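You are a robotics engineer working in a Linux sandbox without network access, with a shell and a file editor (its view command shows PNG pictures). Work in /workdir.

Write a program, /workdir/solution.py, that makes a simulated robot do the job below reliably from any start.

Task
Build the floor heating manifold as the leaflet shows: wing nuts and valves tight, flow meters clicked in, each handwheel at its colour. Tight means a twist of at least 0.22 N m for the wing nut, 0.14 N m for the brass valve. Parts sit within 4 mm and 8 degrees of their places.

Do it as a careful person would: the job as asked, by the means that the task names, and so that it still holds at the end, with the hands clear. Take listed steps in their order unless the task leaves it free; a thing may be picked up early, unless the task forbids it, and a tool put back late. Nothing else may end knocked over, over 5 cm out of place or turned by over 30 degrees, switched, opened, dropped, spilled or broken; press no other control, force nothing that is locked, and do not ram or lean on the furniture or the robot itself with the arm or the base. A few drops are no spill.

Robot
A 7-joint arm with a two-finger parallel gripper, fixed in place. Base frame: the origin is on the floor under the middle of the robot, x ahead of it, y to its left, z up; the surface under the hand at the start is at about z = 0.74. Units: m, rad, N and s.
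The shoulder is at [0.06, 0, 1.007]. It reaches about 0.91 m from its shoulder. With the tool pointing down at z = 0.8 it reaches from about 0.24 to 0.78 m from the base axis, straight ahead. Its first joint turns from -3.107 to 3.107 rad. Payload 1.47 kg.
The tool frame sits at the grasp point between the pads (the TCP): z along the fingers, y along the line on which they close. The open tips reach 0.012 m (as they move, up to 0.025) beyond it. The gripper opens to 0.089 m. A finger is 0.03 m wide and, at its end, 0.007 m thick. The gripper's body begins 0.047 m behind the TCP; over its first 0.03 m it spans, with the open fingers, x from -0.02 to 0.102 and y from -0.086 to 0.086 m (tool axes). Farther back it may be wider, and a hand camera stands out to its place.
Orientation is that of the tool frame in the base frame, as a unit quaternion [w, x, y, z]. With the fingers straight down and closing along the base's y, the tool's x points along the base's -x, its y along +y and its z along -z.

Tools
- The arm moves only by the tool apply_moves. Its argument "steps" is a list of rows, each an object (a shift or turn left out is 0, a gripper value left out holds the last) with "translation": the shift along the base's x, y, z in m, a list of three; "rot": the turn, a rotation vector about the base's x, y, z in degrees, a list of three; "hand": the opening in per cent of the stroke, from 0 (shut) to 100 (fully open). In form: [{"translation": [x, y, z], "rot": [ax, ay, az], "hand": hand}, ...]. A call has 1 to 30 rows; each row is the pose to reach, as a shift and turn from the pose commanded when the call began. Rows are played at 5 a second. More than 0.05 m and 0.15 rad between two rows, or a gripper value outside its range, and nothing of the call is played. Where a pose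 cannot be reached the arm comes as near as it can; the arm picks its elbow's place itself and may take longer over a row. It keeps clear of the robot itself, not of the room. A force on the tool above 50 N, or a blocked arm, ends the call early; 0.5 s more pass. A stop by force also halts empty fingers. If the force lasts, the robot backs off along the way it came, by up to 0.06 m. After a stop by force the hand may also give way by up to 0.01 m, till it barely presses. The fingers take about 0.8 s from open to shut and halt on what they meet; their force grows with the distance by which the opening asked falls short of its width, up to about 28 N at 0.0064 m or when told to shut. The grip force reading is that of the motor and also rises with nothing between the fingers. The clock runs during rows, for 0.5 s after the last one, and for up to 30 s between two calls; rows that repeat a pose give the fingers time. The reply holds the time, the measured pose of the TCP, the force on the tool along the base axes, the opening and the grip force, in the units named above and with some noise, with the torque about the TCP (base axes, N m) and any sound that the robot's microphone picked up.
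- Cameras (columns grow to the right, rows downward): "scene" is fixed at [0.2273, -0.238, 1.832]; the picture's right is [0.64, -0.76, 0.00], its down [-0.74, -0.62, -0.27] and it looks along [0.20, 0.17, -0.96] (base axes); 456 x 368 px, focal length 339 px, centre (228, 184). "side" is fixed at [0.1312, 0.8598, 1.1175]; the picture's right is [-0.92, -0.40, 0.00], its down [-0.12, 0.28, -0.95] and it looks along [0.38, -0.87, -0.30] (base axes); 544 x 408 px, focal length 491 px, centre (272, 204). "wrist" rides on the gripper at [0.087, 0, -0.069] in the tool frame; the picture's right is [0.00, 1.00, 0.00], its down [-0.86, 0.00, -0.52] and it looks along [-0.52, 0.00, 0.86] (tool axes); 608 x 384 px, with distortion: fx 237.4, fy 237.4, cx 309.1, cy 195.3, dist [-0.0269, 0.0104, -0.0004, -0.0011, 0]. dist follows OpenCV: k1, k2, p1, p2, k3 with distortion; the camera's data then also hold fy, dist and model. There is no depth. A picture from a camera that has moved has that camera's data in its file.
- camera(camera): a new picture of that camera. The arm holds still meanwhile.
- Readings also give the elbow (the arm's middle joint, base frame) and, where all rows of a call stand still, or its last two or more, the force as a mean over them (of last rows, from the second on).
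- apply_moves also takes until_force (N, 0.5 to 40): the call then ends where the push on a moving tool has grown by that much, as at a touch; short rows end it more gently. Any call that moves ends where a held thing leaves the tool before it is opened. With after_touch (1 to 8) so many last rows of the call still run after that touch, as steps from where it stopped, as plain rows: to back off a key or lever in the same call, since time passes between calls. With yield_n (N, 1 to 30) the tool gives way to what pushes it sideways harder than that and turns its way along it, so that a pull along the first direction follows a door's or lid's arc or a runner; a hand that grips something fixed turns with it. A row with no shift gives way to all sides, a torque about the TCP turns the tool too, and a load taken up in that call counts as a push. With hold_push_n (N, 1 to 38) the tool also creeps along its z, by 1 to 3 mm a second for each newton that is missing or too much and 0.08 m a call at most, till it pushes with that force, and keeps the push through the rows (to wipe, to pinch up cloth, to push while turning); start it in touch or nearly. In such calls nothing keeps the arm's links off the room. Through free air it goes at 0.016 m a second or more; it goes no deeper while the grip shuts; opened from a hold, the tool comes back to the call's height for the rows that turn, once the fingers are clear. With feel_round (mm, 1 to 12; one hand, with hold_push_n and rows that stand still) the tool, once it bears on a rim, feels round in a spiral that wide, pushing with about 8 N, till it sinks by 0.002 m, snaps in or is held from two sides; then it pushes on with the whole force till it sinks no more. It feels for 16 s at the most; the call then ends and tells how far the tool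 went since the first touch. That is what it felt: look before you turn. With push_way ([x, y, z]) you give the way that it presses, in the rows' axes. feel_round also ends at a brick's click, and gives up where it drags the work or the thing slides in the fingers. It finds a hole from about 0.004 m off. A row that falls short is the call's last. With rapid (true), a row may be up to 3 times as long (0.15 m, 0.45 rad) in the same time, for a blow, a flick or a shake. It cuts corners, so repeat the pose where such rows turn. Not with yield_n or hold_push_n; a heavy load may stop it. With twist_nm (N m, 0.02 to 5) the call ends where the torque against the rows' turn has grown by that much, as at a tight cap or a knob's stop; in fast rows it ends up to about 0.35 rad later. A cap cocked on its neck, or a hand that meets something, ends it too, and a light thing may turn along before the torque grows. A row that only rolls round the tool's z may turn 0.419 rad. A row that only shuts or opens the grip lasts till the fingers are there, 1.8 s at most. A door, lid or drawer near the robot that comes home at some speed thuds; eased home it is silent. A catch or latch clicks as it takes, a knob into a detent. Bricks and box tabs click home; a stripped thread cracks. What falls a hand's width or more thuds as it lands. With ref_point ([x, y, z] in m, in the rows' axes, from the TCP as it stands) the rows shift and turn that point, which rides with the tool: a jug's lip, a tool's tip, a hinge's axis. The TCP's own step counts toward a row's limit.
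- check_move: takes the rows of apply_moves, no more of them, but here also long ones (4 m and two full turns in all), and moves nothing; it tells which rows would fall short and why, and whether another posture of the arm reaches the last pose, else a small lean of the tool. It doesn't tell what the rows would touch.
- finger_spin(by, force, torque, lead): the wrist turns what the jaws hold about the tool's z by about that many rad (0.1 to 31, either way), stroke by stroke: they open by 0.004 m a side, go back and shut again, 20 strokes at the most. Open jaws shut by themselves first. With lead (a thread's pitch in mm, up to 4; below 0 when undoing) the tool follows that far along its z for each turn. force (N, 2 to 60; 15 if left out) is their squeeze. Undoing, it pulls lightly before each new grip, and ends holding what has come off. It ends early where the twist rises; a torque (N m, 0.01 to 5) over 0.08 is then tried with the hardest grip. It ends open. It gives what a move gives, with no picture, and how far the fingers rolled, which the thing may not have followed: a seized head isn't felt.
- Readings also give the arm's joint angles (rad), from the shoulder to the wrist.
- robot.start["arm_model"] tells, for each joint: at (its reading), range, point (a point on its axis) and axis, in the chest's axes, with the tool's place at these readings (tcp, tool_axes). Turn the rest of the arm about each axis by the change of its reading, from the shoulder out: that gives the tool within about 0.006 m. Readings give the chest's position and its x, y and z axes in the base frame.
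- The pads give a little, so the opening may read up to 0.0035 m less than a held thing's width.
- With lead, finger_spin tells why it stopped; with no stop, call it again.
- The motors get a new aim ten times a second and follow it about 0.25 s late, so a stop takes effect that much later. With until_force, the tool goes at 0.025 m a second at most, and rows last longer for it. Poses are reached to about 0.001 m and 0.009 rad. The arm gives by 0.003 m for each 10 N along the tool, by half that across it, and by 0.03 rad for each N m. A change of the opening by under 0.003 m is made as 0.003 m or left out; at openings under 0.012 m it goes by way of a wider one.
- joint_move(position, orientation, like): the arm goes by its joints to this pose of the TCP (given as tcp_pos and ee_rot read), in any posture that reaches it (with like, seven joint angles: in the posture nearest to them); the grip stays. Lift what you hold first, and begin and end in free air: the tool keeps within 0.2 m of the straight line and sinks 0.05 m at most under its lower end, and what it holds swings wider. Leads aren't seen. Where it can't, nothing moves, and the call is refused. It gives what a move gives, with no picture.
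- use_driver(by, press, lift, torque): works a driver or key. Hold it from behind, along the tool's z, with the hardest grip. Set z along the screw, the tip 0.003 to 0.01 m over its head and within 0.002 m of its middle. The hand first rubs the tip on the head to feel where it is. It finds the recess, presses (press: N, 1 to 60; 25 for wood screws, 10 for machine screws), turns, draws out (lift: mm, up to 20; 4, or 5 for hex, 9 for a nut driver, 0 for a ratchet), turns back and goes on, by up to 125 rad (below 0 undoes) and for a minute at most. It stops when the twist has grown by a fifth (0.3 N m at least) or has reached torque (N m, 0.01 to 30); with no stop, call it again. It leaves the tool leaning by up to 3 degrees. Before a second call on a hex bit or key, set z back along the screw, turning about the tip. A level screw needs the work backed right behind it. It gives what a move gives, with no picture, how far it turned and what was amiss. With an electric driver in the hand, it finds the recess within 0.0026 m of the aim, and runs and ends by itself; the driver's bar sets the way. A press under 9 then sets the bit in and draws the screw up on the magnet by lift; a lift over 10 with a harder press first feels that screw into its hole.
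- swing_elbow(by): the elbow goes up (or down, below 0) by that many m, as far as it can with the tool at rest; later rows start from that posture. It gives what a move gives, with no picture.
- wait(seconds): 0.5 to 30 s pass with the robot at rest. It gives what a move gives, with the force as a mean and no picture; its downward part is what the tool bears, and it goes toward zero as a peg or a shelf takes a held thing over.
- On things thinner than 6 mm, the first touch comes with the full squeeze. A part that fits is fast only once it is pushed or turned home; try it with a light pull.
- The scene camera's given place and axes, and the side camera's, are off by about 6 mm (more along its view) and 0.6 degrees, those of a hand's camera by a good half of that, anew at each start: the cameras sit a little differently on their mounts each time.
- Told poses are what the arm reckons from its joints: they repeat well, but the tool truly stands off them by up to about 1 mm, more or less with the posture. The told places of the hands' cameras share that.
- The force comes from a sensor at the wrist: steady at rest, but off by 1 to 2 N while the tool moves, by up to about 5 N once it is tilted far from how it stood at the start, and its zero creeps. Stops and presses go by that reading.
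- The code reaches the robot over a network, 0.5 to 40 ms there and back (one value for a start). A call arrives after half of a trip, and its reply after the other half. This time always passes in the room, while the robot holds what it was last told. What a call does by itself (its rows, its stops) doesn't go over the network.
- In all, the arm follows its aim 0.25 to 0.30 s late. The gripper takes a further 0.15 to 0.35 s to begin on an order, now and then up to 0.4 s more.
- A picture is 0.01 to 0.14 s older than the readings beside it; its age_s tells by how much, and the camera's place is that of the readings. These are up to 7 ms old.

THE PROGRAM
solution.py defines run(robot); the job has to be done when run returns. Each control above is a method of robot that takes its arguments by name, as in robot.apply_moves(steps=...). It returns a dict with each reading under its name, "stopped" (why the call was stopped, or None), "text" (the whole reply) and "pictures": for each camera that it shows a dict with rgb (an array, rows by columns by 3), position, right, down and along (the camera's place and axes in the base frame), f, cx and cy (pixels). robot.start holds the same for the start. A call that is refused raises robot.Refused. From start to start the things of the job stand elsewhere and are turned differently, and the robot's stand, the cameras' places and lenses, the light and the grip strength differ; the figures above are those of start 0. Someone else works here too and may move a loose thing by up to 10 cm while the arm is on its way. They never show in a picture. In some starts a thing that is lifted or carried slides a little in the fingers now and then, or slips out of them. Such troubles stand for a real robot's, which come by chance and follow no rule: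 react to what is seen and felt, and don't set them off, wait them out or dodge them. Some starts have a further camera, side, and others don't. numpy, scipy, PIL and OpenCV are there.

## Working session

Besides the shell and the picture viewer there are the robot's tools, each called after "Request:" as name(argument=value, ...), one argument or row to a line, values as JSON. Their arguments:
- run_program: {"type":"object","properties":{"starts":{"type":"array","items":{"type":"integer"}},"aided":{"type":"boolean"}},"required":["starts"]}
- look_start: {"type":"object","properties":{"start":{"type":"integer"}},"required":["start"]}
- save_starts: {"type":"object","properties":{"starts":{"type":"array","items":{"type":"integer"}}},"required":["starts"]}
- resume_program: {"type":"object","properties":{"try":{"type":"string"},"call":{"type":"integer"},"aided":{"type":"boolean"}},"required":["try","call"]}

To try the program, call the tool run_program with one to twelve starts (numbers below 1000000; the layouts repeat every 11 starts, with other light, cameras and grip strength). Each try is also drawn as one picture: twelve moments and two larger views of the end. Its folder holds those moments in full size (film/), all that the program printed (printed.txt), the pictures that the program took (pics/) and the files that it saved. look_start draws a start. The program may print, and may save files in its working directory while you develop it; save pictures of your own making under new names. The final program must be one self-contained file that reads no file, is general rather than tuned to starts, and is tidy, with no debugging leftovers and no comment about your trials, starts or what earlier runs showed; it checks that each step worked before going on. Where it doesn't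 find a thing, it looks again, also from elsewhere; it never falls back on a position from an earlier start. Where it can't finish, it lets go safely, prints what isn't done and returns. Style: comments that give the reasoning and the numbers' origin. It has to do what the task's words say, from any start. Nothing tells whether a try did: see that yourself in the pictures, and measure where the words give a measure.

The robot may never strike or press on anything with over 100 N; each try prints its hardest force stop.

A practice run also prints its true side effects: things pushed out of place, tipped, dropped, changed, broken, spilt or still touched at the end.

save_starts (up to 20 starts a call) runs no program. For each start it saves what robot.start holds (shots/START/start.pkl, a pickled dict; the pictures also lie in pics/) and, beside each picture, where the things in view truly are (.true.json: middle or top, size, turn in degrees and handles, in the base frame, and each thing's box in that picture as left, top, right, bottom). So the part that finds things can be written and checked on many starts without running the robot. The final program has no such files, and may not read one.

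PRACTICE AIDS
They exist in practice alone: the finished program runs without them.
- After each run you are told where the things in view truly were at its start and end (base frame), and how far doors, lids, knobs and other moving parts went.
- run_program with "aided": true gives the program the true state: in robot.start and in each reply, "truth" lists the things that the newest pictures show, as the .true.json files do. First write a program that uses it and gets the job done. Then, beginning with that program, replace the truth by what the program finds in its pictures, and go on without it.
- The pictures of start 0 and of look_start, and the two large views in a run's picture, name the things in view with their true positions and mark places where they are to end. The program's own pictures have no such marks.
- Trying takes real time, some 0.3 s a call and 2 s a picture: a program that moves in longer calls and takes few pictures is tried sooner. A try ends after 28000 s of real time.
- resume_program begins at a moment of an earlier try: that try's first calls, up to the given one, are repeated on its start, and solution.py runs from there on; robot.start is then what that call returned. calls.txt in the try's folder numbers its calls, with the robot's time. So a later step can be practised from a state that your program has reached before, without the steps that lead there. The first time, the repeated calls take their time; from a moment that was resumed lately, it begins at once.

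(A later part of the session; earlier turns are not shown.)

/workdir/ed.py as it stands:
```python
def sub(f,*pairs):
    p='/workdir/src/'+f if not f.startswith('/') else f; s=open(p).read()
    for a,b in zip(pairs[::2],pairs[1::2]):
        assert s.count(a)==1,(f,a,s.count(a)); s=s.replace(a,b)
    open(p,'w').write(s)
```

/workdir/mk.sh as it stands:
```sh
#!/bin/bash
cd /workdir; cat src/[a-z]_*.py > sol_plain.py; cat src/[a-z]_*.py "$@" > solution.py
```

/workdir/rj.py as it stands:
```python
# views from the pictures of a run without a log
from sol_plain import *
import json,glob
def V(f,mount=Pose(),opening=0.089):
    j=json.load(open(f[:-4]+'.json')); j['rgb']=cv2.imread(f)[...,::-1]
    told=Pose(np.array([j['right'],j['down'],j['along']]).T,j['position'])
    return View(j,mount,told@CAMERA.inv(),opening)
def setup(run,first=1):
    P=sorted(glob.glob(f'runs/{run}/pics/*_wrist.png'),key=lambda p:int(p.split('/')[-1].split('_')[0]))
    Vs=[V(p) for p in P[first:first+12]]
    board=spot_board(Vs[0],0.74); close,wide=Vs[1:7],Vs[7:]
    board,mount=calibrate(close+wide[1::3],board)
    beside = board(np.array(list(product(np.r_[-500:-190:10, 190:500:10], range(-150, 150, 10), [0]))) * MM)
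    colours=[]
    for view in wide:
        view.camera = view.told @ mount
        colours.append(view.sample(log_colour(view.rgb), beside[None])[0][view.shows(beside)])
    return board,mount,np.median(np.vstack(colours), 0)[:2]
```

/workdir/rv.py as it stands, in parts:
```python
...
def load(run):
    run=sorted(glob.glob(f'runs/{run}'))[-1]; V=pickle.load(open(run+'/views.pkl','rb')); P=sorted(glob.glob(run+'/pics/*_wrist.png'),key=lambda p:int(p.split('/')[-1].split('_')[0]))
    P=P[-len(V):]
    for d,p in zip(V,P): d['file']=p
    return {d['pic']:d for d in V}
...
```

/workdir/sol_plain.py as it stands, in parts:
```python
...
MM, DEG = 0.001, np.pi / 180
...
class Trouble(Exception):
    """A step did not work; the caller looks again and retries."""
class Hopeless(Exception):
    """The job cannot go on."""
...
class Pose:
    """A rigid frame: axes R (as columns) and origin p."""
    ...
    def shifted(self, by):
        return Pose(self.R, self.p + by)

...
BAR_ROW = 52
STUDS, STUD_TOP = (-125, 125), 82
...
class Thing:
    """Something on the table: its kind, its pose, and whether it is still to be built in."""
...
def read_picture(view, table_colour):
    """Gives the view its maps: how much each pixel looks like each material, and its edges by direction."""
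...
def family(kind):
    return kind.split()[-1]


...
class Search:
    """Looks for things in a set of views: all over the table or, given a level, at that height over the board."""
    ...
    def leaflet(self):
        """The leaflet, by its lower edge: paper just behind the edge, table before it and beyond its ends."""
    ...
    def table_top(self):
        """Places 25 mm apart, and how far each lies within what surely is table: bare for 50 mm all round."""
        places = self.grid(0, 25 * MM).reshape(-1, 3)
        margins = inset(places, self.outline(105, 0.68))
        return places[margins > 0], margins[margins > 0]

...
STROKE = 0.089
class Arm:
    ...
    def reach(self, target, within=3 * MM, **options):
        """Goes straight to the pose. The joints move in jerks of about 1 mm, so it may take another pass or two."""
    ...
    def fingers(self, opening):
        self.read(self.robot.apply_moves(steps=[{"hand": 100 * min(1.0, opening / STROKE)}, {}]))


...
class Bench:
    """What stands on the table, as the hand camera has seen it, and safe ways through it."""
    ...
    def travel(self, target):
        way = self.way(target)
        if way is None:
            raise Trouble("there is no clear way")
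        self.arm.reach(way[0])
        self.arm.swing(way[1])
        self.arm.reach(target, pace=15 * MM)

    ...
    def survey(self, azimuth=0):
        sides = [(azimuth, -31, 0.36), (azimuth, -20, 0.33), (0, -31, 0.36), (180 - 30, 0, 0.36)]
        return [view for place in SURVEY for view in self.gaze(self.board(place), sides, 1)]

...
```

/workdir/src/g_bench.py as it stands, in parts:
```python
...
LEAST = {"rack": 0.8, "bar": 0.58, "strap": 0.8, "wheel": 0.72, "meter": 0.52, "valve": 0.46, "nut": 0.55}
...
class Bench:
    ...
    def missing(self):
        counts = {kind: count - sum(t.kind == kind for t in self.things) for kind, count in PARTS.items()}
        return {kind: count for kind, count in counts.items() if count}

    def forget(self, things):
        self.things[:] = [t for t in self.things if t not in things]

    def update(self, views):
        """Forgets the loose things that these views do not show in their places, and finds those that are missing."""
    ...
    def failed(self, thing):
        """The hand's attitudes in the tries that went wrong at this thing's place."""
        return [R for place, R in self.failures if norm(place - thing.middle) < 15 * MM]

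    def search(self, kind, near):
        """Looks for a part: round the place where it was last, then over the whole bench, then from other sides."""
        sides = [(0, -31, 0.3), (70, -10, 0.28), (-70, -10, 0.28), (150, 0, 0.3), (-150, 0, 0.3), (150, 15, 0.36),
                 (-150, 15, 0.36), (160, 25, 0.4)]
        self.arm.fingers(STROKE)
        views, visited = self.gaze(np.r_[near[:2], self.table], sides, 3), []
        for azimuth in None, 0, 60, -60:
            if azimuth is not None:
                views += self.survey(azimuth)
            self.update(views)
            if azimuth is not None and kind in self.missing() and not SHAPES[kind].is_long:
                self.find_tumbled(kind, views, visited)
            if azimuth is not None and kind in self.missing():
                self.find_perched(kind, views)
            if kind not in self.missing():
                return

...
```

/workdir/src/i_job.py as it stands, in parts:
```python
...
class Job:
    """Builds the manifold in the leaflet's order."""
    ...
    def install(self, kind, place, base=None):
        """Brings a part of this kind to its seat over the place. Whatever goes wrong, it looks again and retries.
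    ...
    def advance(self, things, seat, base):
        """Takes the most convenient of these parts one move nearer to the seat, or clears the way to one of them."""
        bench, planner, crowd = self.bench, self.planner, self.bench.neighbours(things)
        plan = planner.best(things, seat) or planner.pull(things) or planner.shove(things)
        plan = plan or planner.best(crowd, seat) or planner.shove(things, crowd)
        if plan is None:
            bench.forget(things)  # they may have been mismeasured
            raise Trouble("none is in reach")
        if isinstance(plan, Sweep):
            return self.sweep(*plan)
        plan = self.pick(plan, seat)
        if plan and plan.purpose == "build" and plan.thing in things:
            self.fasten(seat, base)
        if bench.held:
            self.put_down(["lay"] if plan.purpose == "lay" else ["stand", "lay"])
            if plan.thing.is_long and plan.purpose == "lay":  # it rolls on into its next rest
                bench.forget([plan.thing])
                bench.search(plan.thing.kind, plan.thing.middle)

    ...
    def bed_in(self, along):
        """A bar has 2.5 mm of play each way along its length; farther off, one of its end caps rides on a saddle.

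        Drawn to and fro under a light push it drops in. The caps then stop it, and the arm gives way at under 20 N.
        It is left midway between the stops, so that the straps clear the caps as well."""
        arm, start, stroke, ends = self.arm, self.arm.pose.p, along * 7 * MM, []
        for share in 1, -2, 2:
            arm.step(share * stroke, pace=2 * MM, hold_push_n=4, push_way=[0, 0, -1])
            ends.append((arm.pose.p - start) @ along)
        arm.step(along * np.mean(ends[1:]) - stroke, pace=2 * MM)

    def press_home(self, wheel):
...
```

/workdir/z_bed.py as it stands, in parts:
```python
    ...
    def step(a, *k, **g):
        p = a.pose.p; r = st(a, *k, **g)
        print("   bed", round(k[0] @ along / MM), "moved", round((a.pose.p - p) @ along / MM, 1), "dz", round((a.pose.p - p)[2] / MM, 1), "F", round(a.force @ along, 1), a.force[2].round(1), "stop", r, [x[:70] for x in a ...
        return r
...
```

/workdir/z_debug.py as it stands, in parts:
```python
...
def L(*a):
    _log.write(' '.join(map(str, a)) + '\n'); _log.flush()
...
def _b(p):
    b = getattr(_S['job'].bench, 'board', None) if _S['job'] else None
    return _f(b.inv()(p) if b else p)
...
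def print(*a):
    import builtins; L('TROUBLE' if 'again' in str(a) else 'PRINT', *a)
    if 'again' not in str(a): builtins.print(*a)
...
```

Request:
run_program(
  starts=[214,208,210],
)

```text
start 214: the program ran to its end; ended at 159 s after 87 calls; force stops 0; side effects: none; picture: runs/049_start214/film.png
truly, at the start (base frame, m): blue return bar middle [0.285, 0.652, 0.762], turned 44.0 degrees; red supply bar middle [0.275, 0.801, 0.762], turned -126.0 degrees; clamp strap middle [0.221, 0.485, 0.747], turned -42.0 degrees; clamp strap middle [0.436, 0.224, 0.747], turned 39.0 degrees; yellow handwheel middle [0.586, 0.118, 0.751], turned -39.0 degrees; green handwheel middle [0.572, 0.191, 0.751], turned 149.0 degrees; orange handwheel middle [0.66, -0.01, 0.751], turned 15.0 degrees; purple handwheel middle [0.627, 0.16, 0.751], turned -150.0 degrees; wing nut middle [0.538, 0.138, 0.748], turned 34.0 degrees; wing nut middle [0.536, 0.049, 0.748], turned 88.0 degrees; brass valve middle [0.606, 0.237, 0.751], turned 44.0 degrees; flow meter middle [0.667, 0.364, 0.752], turned -175.0 degrees; brass valve middle [0.674, 0.245, 0.768], turned -45.0 degrees; flow meter middle [0.716, 0.288, 0.777], turned -45.0 degrees; brass valve middle [0.698, 0.137, 0.751], turned 51.0 degrees; flow meter middle [0.754, 0.25, 0.777], turned -45.0 degrees
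truly, at the end (base frame, m): blue return bar middle [0.404, 0.4, 0.794], turned -45.0 degrees; red supply bar middle [0.479, 0.472, 0.794], turned -45.0 degrees; clamp strap middle [0.221, 0.485, 0.747], turned -42.0 degrees; clamp strap middle [0.436, 0.224, 0.747], turned 39.0 degrees; yellow handwheel middle [0.586, 0.118, 0.751], turned -39.0 degrees; green handwheel middle [0.572, 0.191, 0.751], turned 149.0 degrees; orange handwheel middle [0.66, -0.01, 0.751], turned 15.0 degrees; purple handwheel middle [0.627, 0.16, 0.751], turned -150.0 degrees; wing nut middle [0.538, 0.138, 0.748], turned 34.0 degrees; wing nut middle [0.536, 0.049, 0.748], turned 88.0 degrees; brass valve middle [0.606, 0.237, 0.751], turned 44.0 degrees; flow meter middle [0.667, 0.364, 0.752], turned -175.0 degrees; brass valve middle [0.674, 0.245, 0.768], turned -45.0 degrees; flow meter middle [0.716, 0.288, 0.777], turned -45.0 degrees; brass valve middle [0.698, 0.137, 0.751], turned 51.0 degrees; flow meter middle [0.754, 0.25, 0.777], turned -45.0 degrees
board [0.4503 0.4362 0.7409] -45.02925633214341
   bed 7 moved 2.1 dz 0.0 F -5.8 -2.8 stop None [] tilt 30
   bed -14 moved -5.2 dz 0.1 F 2.8 -1.7 stop None [] tilt 30
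   bed 14 moved 5.1 dz -0.2 F -5.9 -2.6 stop None [] tilt 30
   bed -8 moved 0.0 dz 0.0 F 1.9 -2.0 stop None [] tilt 30
red bar off 0 seen [ 2.2 52.1 51. ] measured [ 2.8 52.5 51. ]
   bed 7 moved 0.1 dz -0.1 F -9.3 -2.5 stop None [] tilt 0
   bed -14 moved -4.7 dz 0.1 F 1.4 0.0 stop None [] tilt 0
   bed 14 moved 4.9 dz -0.1 F -9.6 -2.4 stop None [] tilt 0
   bed -9 moved -0.8 dz 0.2 F 1.1 -2.0 stop None [] tilt 0
blue bar off 5 seen [  2.2 -51.9  51. ] measured [  1.9 -51.3  51. ]
Not built in: 2 x strap, 1 x yellow wheel, 1 x green wheel, 1 x orange wheel, 1 x purple wheel, 4 x meter, 4 x valve, 2 x nut.

start 208: the program ran to its end; ended at 158 s after 87 calls; force stops 0; side effects: none; picture: runs/049_start208/film.png
truly, at the start (base frame, m): blue return bar middle [0.17, 0.548, 0.762], turned -143.0 degrees; red supply bar middle [0.061, 0.702, 0.762], turned 22.0 degrees; clamp strap middle [0.169, 0.343, 0.747], turned -153.0 degrees; clamp strap middle [0.303, 0.174, 0.747], turned 15.0 degrees; yellow handwheel middle [0.498, 0.046, 0.751], turned -119.0 degrees; green handwheel middle [0.434, 0.221, 0.751], turned -141.0 degrees; orange handwheel middle [0.591, -0.045, 0.751], turned -119.0 degrees; purple handwheel middle [0.516, 0.158, 0.751], turned -35.0 degrees; wing nut middle [0.474, 0.109, 0.748], turned -38.0 degrees; wing nut middle [0.406, 0.081, 0.748], turned -27.0 degrees; brass valve middle [0.525, 0.245, 0.768], turned -43.0 degrees; flow meter middle [0.561, 0.403, 0.752], turned -88.0 degrees; brass valve middle [0.564, 0.208, 0.768], turned -43.0 degrees; flow meter middle [0.655, 0.265, 0.752], turned 7.0 degrees; brass valve middle [0.603, 0.171, 0.768], turned -43.0 degrees; flow meter middle [0.762, 0.253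, 0.752], turned 109.0 degrees
truly, at the end (base frame, m): blue return bar middle [0.299, 0.364, 0.794], turned -45.0 degrees; red supply bar middle [0.371, 0.439, 0.794], turned -45.0 degrees; clamp strap middle [0.169, 0.343, 0.747], turned -153.0 degrees; clamp strap middle [0.303, 0.174, 0.747], turned 15.0 degrees; yellow handwheel middle [0.498, 0.046, 0.751], turned -119.0 degrees; green handwheel middle [0.434, 0.221, 0.751], turned -141.0 degrees; orange handwheel middle [0.591, -0.045, 0.751], turned -119.0 degrees; purple handwheel middle [0.516, 0.158, 0.751], turned -35.0 degrees; wing nut middle [0.474, 0.109, 0.748], turned -38.0 degrees; wing nut middle [0.406, 0.081, 0.748], turned -27.0 degrees; brass valve middle [0.525, 0.245, 0.768], turned -43.0 degrees; flow meter middle [0.561, 0.403, 0.752], turned -88.0 degrees; brass valve middle [0.564, 0.208, 0.768], turned -43.0 degrees; flow meter middle [0.655, 0.265, 0.752], turned 7.0 degrees; brass valve middle [0.603, 0.171, 0.768], turned -43.0 degrees; flow meter middle [0.762, 0.253, 0.752], turned 109.0 degrees
board [0.3427 0.4005 0.7405] -44.98693570241951
   bed 7 moved 3.7 dz -0.2 F -3.0 -1.7 stop None [] tilt 0
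   bed -14 moved -5.0 dz 0.2 F 8.4 -0.2 stop None [] tilt 0
   bed 14 moved 4.8 dz 0.0 F -3.0 -1.0 stop None [] tilt 0
   bed -6 moved -2.1 dz -0.1 F 1.3 -2.6 stop None [] tilt 0
red bar off 0 seen [ 0.5 52.5 51. ] measured [ 0.9 52.6 51. ]
   bed 7 moved 7.4 dz -0.3 F -0.6 -0.1 stop None [] tilt 0
   bed -14 moved -14.2 dz -1.4 F 1.1 -3.0 stop None [] tilt 0
   bed 14 moved 5.3 dz 0.0 F -14.7 -0.6 stop None [] tilt 1
   bed -11 moved -0.6 dz -0.1 F 2.1 1.6 stop None [] tilt 0
blue bar off 5 seen [  1.7 -51.4  51. ] measured [  2.5 -51.4  51. ]
Not built in: 2 x strap, 1 x yellow wheel, 1 x green wheel, 1 x orange wheel, 1 x purple wheel, 4 x meter, 4 x valve, 2 x nut.

start 210: the program ran to its end; ended at 165 s after 94 calls; force stops 0; side effects: none; picture: runs/049_start210/film.png
truly, at the start (base frame, m): blue return bar middle [0.17, 0.593, 0.762], turned 51.0 degrees; red supply bar middle [0.031, 0.766, 0.762], turned -143.0 degrees; clamp strap middle [0.125, 0.365, 0.747], turned 82.0 degrees; clamp strap middle [0.287, 0.224, 0.747], turned 27.0 degrees; yellow handwheel middle [0.447, 0.09, 0.751], turned 125.0 degrees; green handwheel middle [0.374, 0.234, 0.751], turned -154.0 degrees; orange handwheel middle [0.556, 0.116, 0.751], turned 76.0 degrees; purple handwheel middle [0.409, 0.147, 0.751], turned -20.0 degrees; wing nut middle [0.357, 0.098, 0.748], turned -109.0 degrees; wing nut middle [0.398, 0.056, 0.748], turned 141.0 degrees; brass valve middle [0.42, 0.275, 0.751], turned 103.0 degrees; flow meter middle [0.499, 0.472, 0.752], turned 4.0 degrees; brass valve middle [0.532, 0.245, 0.768], turned -45.0 degrees; flow meter middle [0.663, 0.317, 0.752], turned -12.0 degrees; brass valve middle [0.571, 0.207, 0.768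], turned -45.0 degrees; flow meter middle [0.613, 0.25, 0.777], turned -45.0 degrees
truly, at the end (base frame, m): blue return bar middle [0.263, 0.399, 0.794], turned -45.0 degrees; red supply bar middle [0.335, 0.473, 0.794], turned -45.0 degrees; clamp strap middle [0.125, 0.365, 0.747], turned 82.0 degrees; clamp strap middle [0.287, 0.224, 0.747], turned 27.0 degrees; yellow handwheel middle [0.447, 0.09, 0.751], turned 125.0 degrees; green handwheel middle [0.374, 0.234, 0.751], turned -154.0 degrees; orange handwheel middle [0.556, 0.116, 0.751], turned 76.0 degrees; purple handwheel middle [0.409, 0.147, 0.751], turned -20.0 degrees; wing nut middle [0.357, 0.098, 0.748], turned -109.0 degrees; wing nut middle [0.398, 0.056, 0.748], turned 141.0 degrees; brass valve middle [0.42, 0.275, 0.751], turned 103.0 degrees; flow meter middle [0.499, 0.472, 0.752], turned 4.0 degrees; brass valve middle [0.532, 0.245, 0.768], turned -45.0 degrees; flow meter middle [0.663, 0.317, 0.752], turned -12.0 degrees; brass valve middle [0.571, 0.207, 0.768], turned -45.0 degrees; flow meter middle [0.613, 0.25, 0.777], turned -45.0 degrees
board [0.3079 0.4337 0.7406] -45.02702351871588
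   bed 7 moved 1.0 dz 0.0 F -7.0 -1.8 stop None [] tilt 20
   bed -14 moved -5.0 dz -0.1 F 5.0 -0.5 stop None [] tilt 20
   bed 14 moved 5.2 dz 0.0 F -7.7 -1.0 stop None [] tilt 20
   bed -8 moved -1.4 dz -0.2 F 2.2 -0.8 stop None [] tilt 20
red bar off 0 seen [ 1.6 52.  51. ] measured [ 1.1 51.8 51. ]
   bed 7 moved 6.9 dz -0.1 F -1.0 -0.8 stop None [] tilt 0
   bed -14 moved -13.9 dz -1.2 F 0.4 -4.5 stop None [] tilt 0
   bed 14 moved 4.3 dz -0.1 F -15.0 -2.2 stop None [] tilt 0
   bed -12 moved -0.8 dz 0.1 F 2.5 0.9 stop None [] tilt 0
blue bar off 5 seen [  2.2 -51.6  51. ] measured [  2.7 -51.5  51. ]
Not built in: 2 x strap, 1 x yellow wheel, 1 x green wheel, 1 x orange wheel, 1 x purple wheel, 4 x meter, 4 x valve, 2 x nut.
```

```bash
cd /workdir; cat > /tmp/e1.py <<'E'
import sys; sys.path.insert(0,'/workdir')
from ed import sub
sub('i_job.py','''        arm, start, stroke, ends = self.arm, self.arm.pose.p, along * 7 * MM, []
        for share in 1, -2, 2:
            arm.step(share * stroke, pace=2 * MM, hold_push_n=4, push_way=[0, 0, -1])
            ends.append((arm.pose.p - start) @ along)
        arm.step(along * np.mean(ends[1:]) - stroke, pace=2 * MM)
''','''        arm, aim, ends = self.arm, self.arm.pose.p @ along + 7 * MM, []
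        for shift in 7, -14, 14:
            arm.step(along * shift * MM, pace=2 * MM, hold_push_n=4, push_way=[0, 0, -1])
            ends.append(arm.pose.p @ along)
        middle = np.mean(ends[1:])
        arm.step(along * (middle - aim), pace=2 * MM)  # rows start from the aim, which lies beyond the stop
        arm.reach(arm.pose.shifted(along * (middle - arm.pose.p @ along)), 0.7 * MM)
''','''            bench.forget(things)  # they may have been mismeasured
''','''            bench.failures += [(thing.middle, np.eye(3)) for thing in things]
            bench.forget(things)  # they may have been mismeasured
''')
sub('g_bench.py','''            self.update(views)
            if azimuth is not None and kind in self.missing() and not''','''            self.update(views)
            if azimuth != -60:  # a poor match that has already let the hand down must not cut the search short
                self.forget([t for t in self.things if t.kind == kind and t.loose and self.failed(t)
                             and t.score < 1.15 * LEAST[family(kind)]])
            if azimuth is not None and kind in self.missing() and not''')
E
python /tmp/e1.py; ./mk.sh z_bed.py; grep -n "failures" src/*.py
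```

```text
src/g_bench.py:27:        self.failures = []  # where a part was and how the hand stood in each try that went wrong
src/g_bench.py:219:        return [R for place, R in self.failures if norm(place - thing.middle) < 15 * MM]
src/h_plan.py:181:        taken = np.vstack([self.obstacles.points[::5]] + [place for place, _ in bench.failures])
src/i_job.py:71:            bench.failures += [(thing.middle, np.eye(3)) for thing in things]
src/i_job.py:90:        bench.failures.append((thing.middle, start.R))
src/i_job.py:109:        bench.failures.append((thing.middle, tool.R))  # struck out again once the part is in the air
src/i_job.py:115:        bench.failures.pop()
src/i_job.py:120:        bench.failures.append((thing.middle, tool.R))
src/i_job.py:141:        bench.failures.pop()
src/i_job.py:166:            bench.failures.append((goal.p, arm.pose.R))
```

Request:
run_program(
  starts=[214,210],
)

```text
start 214: the program ran to its end; ended at 167 s after 96 calls; force stops 0; side effects: none; picture: runs/050_start214/film.png
truly, at the start (base frame, m): blue return bar middle [0.285, 0.652, 0.762], turned 44.0 degrees; red supply bar middle [0.275, 0.801, 0.762], turned -126.0 degrees; clamp strap middle [0.221, 0.485, 0.747], turned -42.0 degrees; clamp strap middle [0.436, 0.224, 0.747], turned 39.0 degrees; yellow handwheel middle [0.586, 0.118, 0.751], turned -39.0 degrees; green handwheel middle [0.572, 0.191, 0.751], turned 149.0 degrees; orange handwheel middle [0.66, -0.01, 0.751], turned 15.0 degrees; purple handwheel middle [0.627, 0.16, 0.751], turned -150.0 degrees; wing nut middle [0.538, 0.138, 0.748], turned 34.0 degrees; wing nut middle [0.536, 0.049, 0.748], turned 88.0 degrees; brass valve middle [0.606, 0.237, 0.751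], turned 44.0 degrees; flow meter middle [0.667, 0.364, 0.752], turned -175.0 degrees; brass valve middle [0.674, 0.245, 0.768], turned -45.0 degrees; flow meter middle [0.716, 0.288, 0.777], turned -45.0 degrees; brass valve middle [0.698, 0.137, 0.751], turned 51.0 degrees; flow meter middle [0.754, 0.25, 0.777], turned -45.0 degrees
truly, at the end (base frame, m): blue return bar middle [0.403, 0.401, 0.794], turned -45.0 degrees; red supply bar middle [0.476, 0.475, 0.794], turned -45.0 degrees; clamp strap middle [0.221, 0.485, 0.747], turned -42.0 degrees; clamp strap middle [0.436, 0.224, 0.747], turned 39.0 degrees; yellow handwheel middle [0.586, 0.118, 0.751], turned -39.0 degrees; green handwheel middle [0.572, 0.191, 0.751], turned 149.0 degrees; orange handwheel middle [0.66, -0.01, 0.751], turned 15.0 degrees; purple handwheel middle [0.627, 0.16, 0.751], turned -150.0 degrees; wing nut middle [0.538, 0.138, 0.748], turned 34.0 degrees; wing nut middle [0.536, 0.049, 0.748], turned 88.0 degrees; brass valve middle [0.606, 0.237, 0.751], turned 44.0 degrees; flow meter middle [0.667, 0.364, 0.752], turned -175.0 degrees; brass valve middle [0.674, 0.245, 0.768], turned -45.0 degrees; flow meter middle [0.716, 0.288, 0.777], turned -45.0 degrees; brass valve middle [0.698, 0.137, 0.751], turned 51.0 degrees; flow meter middle [0.754, 0.25, 0.777], turned -45.0 degrees
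board [0.4504 0.4362 0.7407] -45.022134071326086
   bed 7 moved 5.4 dz 0.0 F -3.4 -1.2 stop None [] tilt 30
   bed -14 moved -11.3 dz -1.0 F -0.7 -3.4 stop None [] tilt 30
   bed 14 moved 4.3 dz -0.5 F -10.5 -1.3 stop None [] tilt 30
   bed -11 moved 0.1 dz 0.0 F 0.0 -1.8 stop None [] tilt 30
   bed -2 moved -1.0 dz 0.2 F 1.3 -0.9 stop None [] tilt 30
   bed -1 moved -2.3 dz 0.0 F 1.1 -1.7 stop None [] tilt 30
   bed 1 moved -0.1 dz 0.1 F 0.0 -0.7 stop None [] tilt 30
red bar off 3.5 seen [-0.9 51.9 51. ] measured [-0.6 52.6 51. ]
   bed 7 moved 6.2 dz -1.8 F -1.7 -2.8 stop None [] tilt 1
   bed -14 moved -3.3 dz 0.2 F 10.6 -2.0 stop None [] tilt 0
   bed 14 moved 4.2 dz -0.1 F -1.8 -2.5 stop None [] tilt 0
   bed -2 moved 0.0 dz 0.0 F 0.8 -0.9 stop None [] tilt 0
   bed -2 moved -2.2 dz -0.1 F 1.1 -1.6 stop None [] tilt 0
blue bar off -3.5 seen [  0.2 -51.9  51. ] measured [  0.  -51.4  51. ]
Not built in: 2 x strap, 1 x yellow wheel, 1 x green wheel, 1 x orange wheel, 1 x purple wheel, 4 x meter, 4 x valve, 2 x nut.

start 210: the program ran to its end; ended at 167 s after 95 calls; force stops 0; side effects: none; picture: runs/050_start210/film.png
truly, at the start (base frame, m): blue return bar middle [0.17, 0.593, 0.762], turned 51.0 degrees; red supply bar middle [0.031, 0.766, 0.762], turned -143.0 degrees; clamp strap middle [0.125, 0.365, 0.747], turned 82.0 degrees; clamp strap middle [0.287, 0.224, 0.747], turned 27.0 degrees; yellow handwheel middle [0.447, 0.09, 0.751], turned 125.0 degrees; green handwheel middle [0.374, 0.234, 0.751], turned -154.0 degrees; orange handwheel middle [0.556, 0.116, 0.751], turned 76.0 degrees; purple handwheel middle [0.409, 0.147, 0.751], turned -20.0 degrees; wing nut middle [0.357, 0.098, 0.748], turned -109.0 degrees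; wing nut middle [0.398, 0.056, 0.748], turned 141.0 degrees; brass valve middle [0.42, 0.275, 0.751], turned 103.0 degrees; flow meter middle [0.499, 0.472, 0.752], turned 4.0 degrees; brass valve middle [0.532, 0.245, 0.768], turned -45.0 degrees; flow meter middle [0.663, 0.317, 0.752], turned -12.0 degrees; brass valve middle [0.571, 0.207, 0.768], turned -45.0 degrees; flow meter middle [0.613, 0.25, 0.777], turned -45.0 degrees
truly, at the end (base frame, m): blue return bar middle [0.261, 0.4, 0.794], turned -45.0 degrees; red supply bar middle [0.334, 0.474, 0.794], turned -45.0 degrees; clamp strap middle [0.125, 0.365, 0.747], turned 82.0 degrees; clamp strap middle [0.287, 0.224, 0.747], turned 27.0 degrees; yellow handwheel middle [0.447, 0.09, 0.751], turned 125.0 degrees; green handwheel middle [0.374, 0.234, 0.751], turned -154.0 degrees; orange handwheel middle [0.556, 0.116, 0.751], turned 76.0 degrees; purple handwheel middle [0.409, 0.147, 0.751], turned -20.0 degrees; wing nut middle [0.357, 0.098, 0.748], turned -109.0 degrees; wing nut middle [0.398, 0.056, 0.748], turned 141.0 degrees; brass valve middle [0.42, 0.275, 0.751], turned 103.0 degrees; flow meter middle [0.499, 0.472, 0.752], turned 4.0 degrees; brass valve middle [0.532, 0.245, 0.768], turned -45.0 degrees; flow meter middle [0.663, 0.317, 0.752], turned -12.0 degrees; brass valve middle [0.571, 0.207, 0.768], turned -45.0 degrees; flow meter middle [0.613, 0.25, 0.777], turned -45.0 degrees
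board [0.3078 0.4337 0.7404] -44.9024769679036
   bed 7 moved 1.1 dz -0.1 F -6.1 -1.8 stop None [] tilt 20
   bed -14 moved -5.2 dz 0.2 F 5.1 -1.1 stop None [] tilt 20
   bed 14 moved 5.4 dz -0.1 F -7.2 -1.2 stop None [] tilt 20
   bed -8 moved -0.8 dz 0.0 F 2.8 0.1 stop None [] tilt 20
   bed -2 moved -3.1 dz 0.0 F 2.1 -0.3 stop None [] tilt 20
   bed 1 moved 0.0 dz 0.0 F 0.1 -0.9 stop None [] tilt 20
   bed 1 moved 0.1 dz 0.1 F -0.9 -1.3 stop None [] tilt 20
red bar off 0 seen [-0.4 51.6 51. ] measured [-0.3 51.8 51. ]
   bed 7 moved 6.6 dz -0.2 F -1.4 -0.8 stop None [] tilt 0
   bed -14 moved -14.4 dz -1.4 F 0.3 -3.4 stop None [] tilt 0
   bed 14 moved 5.2 dz -0.1 F -15.8 -1.6 stop None [] tilt 0
   bed -12 moved -1.2 dz 0.0 F 2.8 2.3 stop None [] tilt 0
   bed -1 moved -1.9 dz 0.0 F 2.7 2.4 stop None [] tilt 0
blue bar off 5 seen [ -0.1 -52.2  51. ] measured [  0.3 -52.1  51. ]
Not built in: 2 x strap, 1 x yellow wheel, 1 x green wheel, 1 x orange wheel, 1 x purple wheel, 4 x meter, 4 x valve, 2 x nut.
```

```bash
cd /workdir; cat > /tmp/e1.py <<'E'
import sys; sys.path.insert(0,'/workdir')
from ed import sub
sub('i_job.py','''            bench.failures += [(thing.middle, np.eye(3)) for thing in things]
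''','''            bench.failures += [(thing.middle, np.eye(3)) for thing in things]  # no attitude of the hand is to blame
''')
E
python /tmp/e1.py
python - <<'E'
import pickle
bR,bp,mR,mp,colour=pickle.load(open('/tmp/s219.pkl','rb'))
open('/workdir/z_res2.py','w').write(f'''
# ---- practice only: go on after the first nut, stop after the second
def _build(s):
    b = s.bench
    b.board = Pose(np.array({bR.tolist()}), {bp.tolist()}); b.mount = Pose(np.array({mR.tolist()}), {mp.tolist()})
    b.table = b.board.p[2]; b.table_colour = np.array({colour.tolist()})
    b.things = [Thing("board", b.board, False)] + [Thing("leaflet", b.board @ Pose(p=(x, 0.19, 0)), False) for x in (-0.2, 0.2)]
    b.things += [Thing(k, b.board @ Pose(p=(0, y * MM, 0.051)), False) for k, y in (("red bar", BAR_ROW), ("blue bar", -BAR_ROW))]
    b.things += [Thing("strap", b.board @ Pose(p=(x * MM, 0, 0.068)), False) for x in STUDS]
    b.things += [Thing("nut", b.board @ Pose(p=(STUDS[0] * MM, 0, 0.074)), False)]
    s.arm.step(Z * 0.05); s.arm.fingers(STROKE)
    wide = b.survey()
    b.things[1:3] = Search(wide, b.board, b.things[:1]).leaflet()
    b.update(wide); b.places, b.margins = Search(wide, b.board, b.things).table_top()
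    print([(t.kind, t.middle.round(3).tolist(), round(t.score, 2)) for t in b.things if t.kind == "nut"])
    s.install("nut", b.board @ Pose(p=X * STUDS[1] * MM))
Job.build = _build
''')
E
./mk.sh z_res2.py
cat > t27.py <<'E'
# first survey of recorded runs with the present code
import sys,pickle; from rj import *
for run in sys.argv[1:]:
    try: board,mount,colour=setup(run)
    except Exception as e: print(run,'setup failed',e); continue
    P=sorted(glob.glob(f'runs/{run}/pics/*_wrist.png'),key=lambda p:int(p.split('/')[-1].split('_')[0]))
    wide=[read_picture(V(p,mount),colour) for p in P[8:13]]
    b=Bench.__new__(Bench); b.board=board; b.table=board.p[2]; b.failures=[]; b.held=None
    b.things=[Thing("board",board,False)]
    b.things+=Search(wide,board,b.things[:1]).leaflet()
    b.update(wide)
    print(run,repr([(t.kind,t.middle.round(3).tolist(),round(float(t.pose.R[2,2]),1),round(float(t.score),2)) for t in b.things[2:]]),flush=True)
E
R=$(ls runs | grep -E "^(046|044)_" | tr '\n' ' '); (OMP_NUM_THREADS=1 nohup python t27.py $R > t27n.out 2>&1 &)
mkdir -p /tmp/old; cp rj.py t27.py /tmp/old; cat src_bak_039/[a-z]_*.py > /tmp/old/sol_plain.py; ln -sfn /workdir/runs /tmp/old/runs; cd /tmp/old; (OMP_NUM_THREADS=1 nohup python t27.py $R > /workdir/t27o.out 2>&1 &)
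```

```text
(no output)
```

Request:
resume_program(
  try="046_start219",
  call=411,
)

```text
start 219: the program ran to its end; ended at 932 s after 127 calls; force stops 0; side effects: none; picture: runs/051_start219/film.png
truly, at the start (base frame, m): blue return bar middle [0.17, 0.548, 0.762], turned -143.0 degrees; red supply bar middle [0.061, 0.702, 0.762], turned 22.0 degrees; clamp strap middle [0.169, 0.343, 0.747], turned -153.0 degrees; clamp strap middle [0.303, 0.174, 0.747], turned 15.0 degrees; yellow handwheel middle [0.498, 0.046, 0.751], turned -119.0 degrees; green handwheel middle [0.434, 0.221, 0.751], turned -141.0 degrees; orange handwheel middle [0.591, -0.045, 0.751], turned -119.0 degrees; purple handwheel middle [0.516, 0.158, 0.751], turned -35.0 degrees; wing nut middle [0.474, 0.109, 0.748], turned -38.0 degrees; wing nut middle [0.406, 0.081, 0.748], turned -27.0 degrees; brass valve middle [0.525, 0.245, 0.768], turned -43.0 degrees; flow meter middle [0.561, 0.403, 0.752], turned -88.0 degrees; brass valve middle [0.564, 0.208, 0.768], turned -43.0 degrees; flow meter middle [0.655, 0.265, 0.752], turned 7.0 degrees; brass valve middle [0.603, 0.171, 0.768], turned -43.0 degrees; flow meter middle [0.762, 0.253, 0.752], turned 109.0 degrees
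truly, at the end (base frame, m): blue return bar middle [0.299, 0.364, 0.794], turned -45.0 degrees; red supply bar middle [0.371, 0.439, 0.794], turned -45.0 degrees; clamp strap middle [0.255, 0.488, 0.807], turned 135.0 degrees; clamp strap middle [0.432, 0.311, 0.807], turned -45.0 degrees; yellow handwheel middle [0.498, 0.046, 0.751], turned -119.0 degrees; green handwheel middle [0.434, 0.221, 0.751], turned -141.0 degrees; orange handwheel middle [0.591, -0.045, 0.751], turned -119.0 degrees; purple handwheel middle [0.516, 0.158, 0.751], turned -35.0 degrees; wing nut middle [0.68, -0.017, 0.747], turned 99.0 degrees; wing nut middle [0.431, 0.311, 0.825], turned -60.0 degrees; brass valve middle [0.525, 0.245, 0.768], turned -43.0 degrees; flow meter middle [0.561, 0.403, 0.752], turned -88.0 degrees; brass valve middle [0.564, 0.208, 0.768], turned -43.0 degrees; flow meter middle [0.655, 0.265, 0.752], turned 7.0 degrees; brass valve middle [0.603, 0.171, 0.768], turned -43.0 degrees; flow meter middle [0.762, 0.253, 0.752], turned 109.0 degrees
[('nut', [0.255, 0.488, 0.825], 0.0), ('nut', [0.706, -0.017, 0.748], np.float64(0.72))]
nut: it is not in the fingers as it should be; looking again
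Not built in: 1 x yellow wheel, 1 x green wheel, 1 x orange wheel, 1 x purple wheel, 4 x meter, 4 x valve.
```

```bash
cd /workdir; wc -l t27n.out t27o.out; pgrep -f t27.py; cat > /tmp/cmp.py <<'E'
import numpy as np
def load(f):
    d={}
    for l in open(f):
        r,_,x=l.partition(' ')
        if x.startswith('['): d[r]=eval(x)
        else: print(l.strip())
    return d
a,b=load('/workdir/t27o.out'),load('/workdir/t27n.out')
for r in a:
    if r not in b: continue
    out=[]
    for A,B,s in ((a[r],b[r],'old only'),(b[r],a[r],'new only')):
        for k,p,u,sc in A:
            if not any(k==k2 and np.linalg.norm(np.subtract(p,p2))<0.004 and abs(u-u2)<0.3 for k2,p2,u2,_ in B): out.append((s,k,p,u,sc))
    print(r,len(a[r]),len(b[r]),out)
E
python /tmp/cmp.py; cat z_drop.py | head -40
```

```text
   24 t27n.out
   24 t27o.out
   48 total
044_start206 19 19 []
044_start207 19 19 []
044_start312 19 19 []
044_start313 19 19 []
044_start314 19 19 []
044_start328 19 19 []
044_start340 19 19 []
044_start341 19 19 []
044_start351 19 19 []
044_start364 19 19 []
044_start371 19 19 []
044_start390 19 19 []
046_start208 19 19 []
046_start209 19 19 []
046_start210 19 19 []
046_start211 19 19 []
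046_start212 19 19 []
046_start213 19 19 []
046_start214 19 19 []
046_start215 19 19 []
046_start216 19 19 []
046_start217 19 19 []
046_start218 19 19 []
046_start219 19 19 []
# ---- fault injection (practice only)
_D = {'rng': None, 'done': {}, 'armed': None}
def _drop(arm, shift):
    L('INJECT', _S['job'].bench.held.kind, _D['armed'], _b(arm.pose.p))
    o = 100 * (arm.opening + 4 * MM) / STROKE
    rows = [{'translation': (shift * k / 4).tolist(), 'hand': o} for k in (1, 2, 3, 4, 4)]
    arm.read(arm.robot.apply_moves(steps=rows)); arm.fingers(0); _D['armed'] = None
    if arm.opening < 2 * MM: raise Trouble('injected')
_pick0 = Job.pick
def _pick(s, plan, seat):
    p = _pick0(s, plan, seat); _D['armed'] = None
    if _D['rng'] is None: _D['rng'] = np.random.default_rng(int(abs(s.bench.mount.p[0]) * 1e7) + _SEED)
    if p:
        k = family(p.thing.kind); n = _D['done'].get(k, 0); r = _D['rng']
        if n < _QUOTA[k] and r.random() < 0.7:
            _D['done'][k] = n + 1; _D['armed'] = ('rise', r.uniform(0.3, 1)) if r.random() < 0.45 else ('swing', r.uniform(0.1, 1.1))
    return p
Job.pick = _pick
_swing0, _reach0 = Arm.swing, Arm.reach
def _reach(s, target, *a, **k):
    if _D['armed'] and _D['armed'][0] == 'rise' and _sys._getframe(1).f_code.co_name == 'travel' and _S['job'].bench.held:
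        _reach0(s, s.pose.shifted((target.p - s.pose.p) * _D['armed'][1] * 0.8)); _drop(s, (target.p - s.pose.p) * 0.8)
    return _reach0(s, target, *a, **k)
def _swing(s, path):
    if _D['armed'] and _D['armed'][0] == 'swing' and _S['job'].bench.held:
        f = min(1, _D['armed'][1]); at = lambda f: path[0] + (path[-1] - path[0]) * min(1, max(0.01, f))
        whole = norm(s.kinematics.forward(path[-1])[0].p - s.pose.p) + 1e-3; d = 0.04 / whole
        _swing0(s, np.linspace(path[0], at(f - d), 5)); sh = s.kinematics.forward(at(f + d))[0].p - s.pose.p
        _drop(s, sh * min(1, 0.1 / (norm(sh) + 1e-9)))
    return _swing0(s, path)
Arm.reach, Arm.swing = _reach, _swing
_wrap(Bench, 'find_perched', lambda s, a, r: '%s -> %s' % (a[0], a[0] not in s.missing() and _th(s.things[-1]) + ' %.2f' % s.things[-1].score))
```

```bash
cd /workdir; cat > z_rack.py <<'E'

# ---- practice only: the nuts are dropped on the rack and on the board; stop after them
_pickR, _installR, _R = Job.pick, Job.install, {'n': 0, 'armed': False}
def _pick(s, plan, seat):
    p = _pickR(s, plan, seat); b = s.bench
    if p and _R['armed']:
        _R['armed'] = False; _R['n'] += 1
        rack = [t for t in b.things if t.kind == 'rack'][0]
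        at = rack.pose((0.027, 0.003, 0.016)) if _R['n'] == 1 else b.board((0.0, -0.1, 0.012))
        b.travel(Pose(s.arm.pose.R, at + Z * (0.05 if _R['n'] == 1 else 0.075)))
        s.arm.step(-Z * 0.02, pace=2 * MM, until_force=3)
        s.arm.fingers(s.arm.opening + 6 * MM); s.arm.step(Z * 0.06); s.arm.fingers(0)
        L('INJECT', _b(at)); raise Trouble('injected')
    return p
def _install(s, kind, *a):
    if kind == 'meter': raise Hopeless('end of test')
    _R['armed'] = kind == 'nut'
    return _installR(s, kind, *a)
Job.pick, Job.install = _pick, _install
E
./mk.sh z_debug.py z_rack.py
```

```text
(no output)
```

Request:
run_program(
  starts=[219,213,216],
)

```text
start 219: the program ran to its end; ended at 1350 s after 704 calls; force stops 0; side effects: none; picture: runs/052_start219/film.png
truly, at the start (base frame, m): blue return bar middle [0.17, 0.548, 0.762], turned -143.0 degrees; red supply bar middle [0.061, 0.702, 0.762], turned 22.0 degrees; clamp strap middle [0.169, 0.343, 0.747], turned -153.0 degrees; clamp strap middle [0.303, 0.174, 0.747], turned 15.0 degrees; yellow handwheel middle [0.498, 0.046, 0.751], turned -119.0 degrees; green handwheel middle [0.434, 0.221, 0.751], turned -141.0 degrees; orange handwheel middle [0.591, -0.045, 0.751], turned -119.0 degrees; purple handwheel middle [0.516, 0.158, 0.751], turned -35.0 degrees; wing nut middle [0.474, 0.109, 0.748], turned -38.0 degrees; wing nut middle [0.406, 0.081, 0.748], turned -27.0 degrees; brass valve middle [0.525, 0.245, 0.768], turned -43.0 degrees; flow meter middle [0.561, 0.403, 0.752], turned -88.0 degrees; brass valve middle [0.564, 0.208, 0.768], turned -43.0 degrees; flow meter middle [0.655, 0.265, 0.752], turned 7.0 degrees; brass valve middle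 [0.603, 0.171, 0.768], turned -43.0 degrees; flow meter middle [0.762, 0.253, 0.752], turned 109.0 degrees
truly, at the end (base frame, m): blue return bar middle [0.297, 0.365, 0.794], turned -45.0 degrees; red supply bar middle [0.37, 0.439, 0.794], turned -45.0 degrees; clamp strap middle [0.255, 0.488, 0.807], turned 135.0 degrees; clamp strap middle [0.432, 0.311, 0.807], turned -45.0 degrees; yellow handwheel middle [0.498, 0.046, 0.751], turned -119.0 degrees; green handwheel middle [0.434, 0.221, 0.751], turned -141.0 degrees; orange handwheel middle [0.591, -0.045, 0.751], turned -119.0 degrees; purple handwheel middle [0.516, 0.158, 0.751], turned -35.0 degrees; wing nut middle [0.255, 0.488, 0.825], turned -66.0 degrees; wing nut middle [0.512, 0.292, 0.747], turned -134.0 degrees; brass valve middle [0.585, 0.038, 0.759], turned 35.0 degrees; flow meter middle [0.561, 0.403, 0.752], turned -88.0 degrees; brass valve middle [0.56, 0.21, 0.768], turned -43.0 degrees; flow meter middle [0.655, 0.265, 0.752], turned 7.0 degrees; brass valve middle [0.241, 0.346, 0.764], turned -143.0 degrees; flow meter middle [0.762, 0.253, 0.752], turned 109.0 degrees
Giving up: a nut could not be built in.
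Not built in: 1 x yellow wheel, 1 x green wheel, 1 x orange wheel, 1 x purple wheel, 4 x meter, 4 x valve, 1 x nut.
end t=1350 calls 703 cpu 391

start 213: the program ran to its end; ended at 1249 s after 747 calls; force stops 1, the hardest at 52 N; side effects: none; picture: runs/052_start213/film.png
truly, at the start (base frame, m): blue return bar middle [0.261, 0.505, 0.762], turned 38.0 degrees; red supply bar middle [0.185, 0.618, 0.762], turned -125.0 degrees; clamp strap middle [0.186, 0.295, 0.747], turned 53.0 degrees; clamp strap middle [0.321, 0.159, 0.747], turned -118.0 degrees; yellow handwheel middle [0.55, 0.024, 0.751], turned -50.0 degrees; green handwheel middle [0.493, 0.14, 0.751], turned 89.0 degrees; orange handwheel middle [0.58, -0.072, 0.751], turned 15.0 degrees; purple handwheel middle [0.532, 0.078, 0.751], turned -47.0 degrees; wing nut middle [0.485, 0.036, 0.748], turned 59.0 degrees; wing nut middle [0.529, -0.035, 0.748], turned 76.0 degrees; brass valve middle [0.573, 0.154, 0.751], turned 47.0 degrees; flow meter middle [0.619, 0.361, 0.752], turned 153.0 degrees; brass valve middle [0.636, 0.09, 0.751], turned -154.0 degrees; flow meter middle [0.681, 0.182, 0.777], turned -45.0 degrees; brass valve middle [0.664, 0.048, 0.751], turned 2.0 degrees; flow meter middle [0.719, 0.144, 0.777], turned -45.0 degrees
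truly, at the end (base frame, m): blue return bar middle [0.367, 0.294, 0.794], turned -45.0 degrees; red supply bar middle [0.441, 0.368, 0.794], turned -45.0 degrees; clamp strap middle [0.502, 0.241, 0.807], turned -45.0 degrees; clamp strap middle [0.325, 0.416, 0.807], turned -45.0 degrees; yellow handwheel middle [0.55, 0.024, 0.751], turned -50.0 degrees; green handwheel middle [0.493, 0.14, 0.751], turned 89.0 degrees; orange handwheel middle [0.58, -0.072, 0.751], turned 15.0 degrees; purple handwheel middle [0.532, 0.078, 0.751], turned -47.0 degrees; wing nut middle [0.502, 0.24, 0.825], turned -83.0 degrees; wing nut middle [0.325, 0.417, 0.825], turned -177.0 degrees; brass valve middle [0.573, 0.154, 0.751], turned 47.0 degrees; flow meter middle [0.619, 0.361, 0.752], turned 153.0 degrees; brass valve middle [0.636, 0.09, 0.751], turned -154.0 degrees; flow meter middle [0.681, 0.182, 0.777], turned -45.0 degrees; brass valve middle [0.664, 0.048, 0.751], turned 2.0 degrees; flow meter middle [0.719, 0.144, 0.777], turned -46.0 degrees
Giving up: end of test.
Not built in: 1 x yellow wheel, 1 x green wheel, 1 x orange wheel, 1 x purple wheel, 4 x meter, 4 x valve.
end t=1249 calls 747 cpu 209

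start 216: the program ran to its end; ended at 1242 s after 657 calls; force stops 0; side effects: none; picture: runs/052_start216/film.png
truly, at the start (base frame, m): blue return bar middle [0.135, 0.572, 0.762], turned 45.0 degrees; red supply bar middle [0.056, 0.636, 0.762], turned -133.0 degrees; clamp strap middle [0.114, 0.342, 0.747], turned -144.0 degrees; clamp strap middle [0.328, 0.218, 0.747], turned -129.0 degrees; yellow handwheel middle [0.511, 0.065, 0.751], turned -164.0 degrees; green handwheel middle [0.441, 0.219, 0.751], turned -6.0 degrees; orange handwheel middle [0.564, -0.038, 0.751], turned -5.0 degrees; purple handwheel middle [0.425, 0.145, 0.751], turned 88.0 degrees; wing nut middle [0.413, 0.061, 0.748], turned -145.0 degrees; wing nut middle [0.517, 0.001, 0.748], turned -130.0 degrees; brass valve middle [0.474, 0.265, 0.752], turned -45.0 degrees; flow meter middle [0.614, 0.36, 0.752], turned -122.0 degrees; brass valve middle [0.568, 0.21, 0.768], turned -45.0 degrees; flow meter middle [0.7, 0.356, 0.752], turned -127.0 degrees; brass valve middle [0.606, 0.172, 0.768], turned -45.0 degrees; flow meter middle [0.693, 0.272, 0.752], turned -63.0 degrees
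truly, at the end (base frame, m): blue return bar middle [0.297, 0.365, 0.794], turned -45.0 degrees; red supply bar middle [0.37, 0.439, 0.794], turned -45.0 degrees; clamp strap middle [0.255, 0.488, 0.807], turned 135.0 degrees; clamp strap middle [0.432, 0.31, 0.807], turned 135.0 degrees; yellow handwheel middle [0.511, 0.065, 0.751], turned -164.0 degrees; green handwheel middle [0.441, 0.219, 0.751], turned -6.0 degrees; orange handwheel middle [0.564, -0.038, 0.751], turned -5.0 degrees; purple handwheel middle [0.425, 0.145, 0.751], turned 88.0 degrees; wing nut middle [0.514, 0.22, 0.761], turned -161.0 degrees; wing nut middle [0.255, 0.488, 0.825], turned -18.0 degrees; brass valve middle [0.47, 0.263, 0.753], turned -45.0 degrees; flow meter middle [0.608, 0.363, 0.752], turned 168.0 degrees; brass valve middle [0.602, 0.056, 0.759], turned -24.0 degrees; flow meter middle [0.7, 0.356, 0.752], turned -127.0 degrees; brass valve middle [0.269, 0.33, 0.771], turned -49.0 degrees; flow meter middle [0.693, 0.272, 0.752], turned -63.0 degrees
Giving up: a nut could not be built in.
Not built in: 1 x yellow wheel, 1 x green wheel, 1 x orange wheel, 1 x purple wheel, 4 x meter, 4 x valve, 1 x nut.
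end t=1242 calls 657 cpu 313
```

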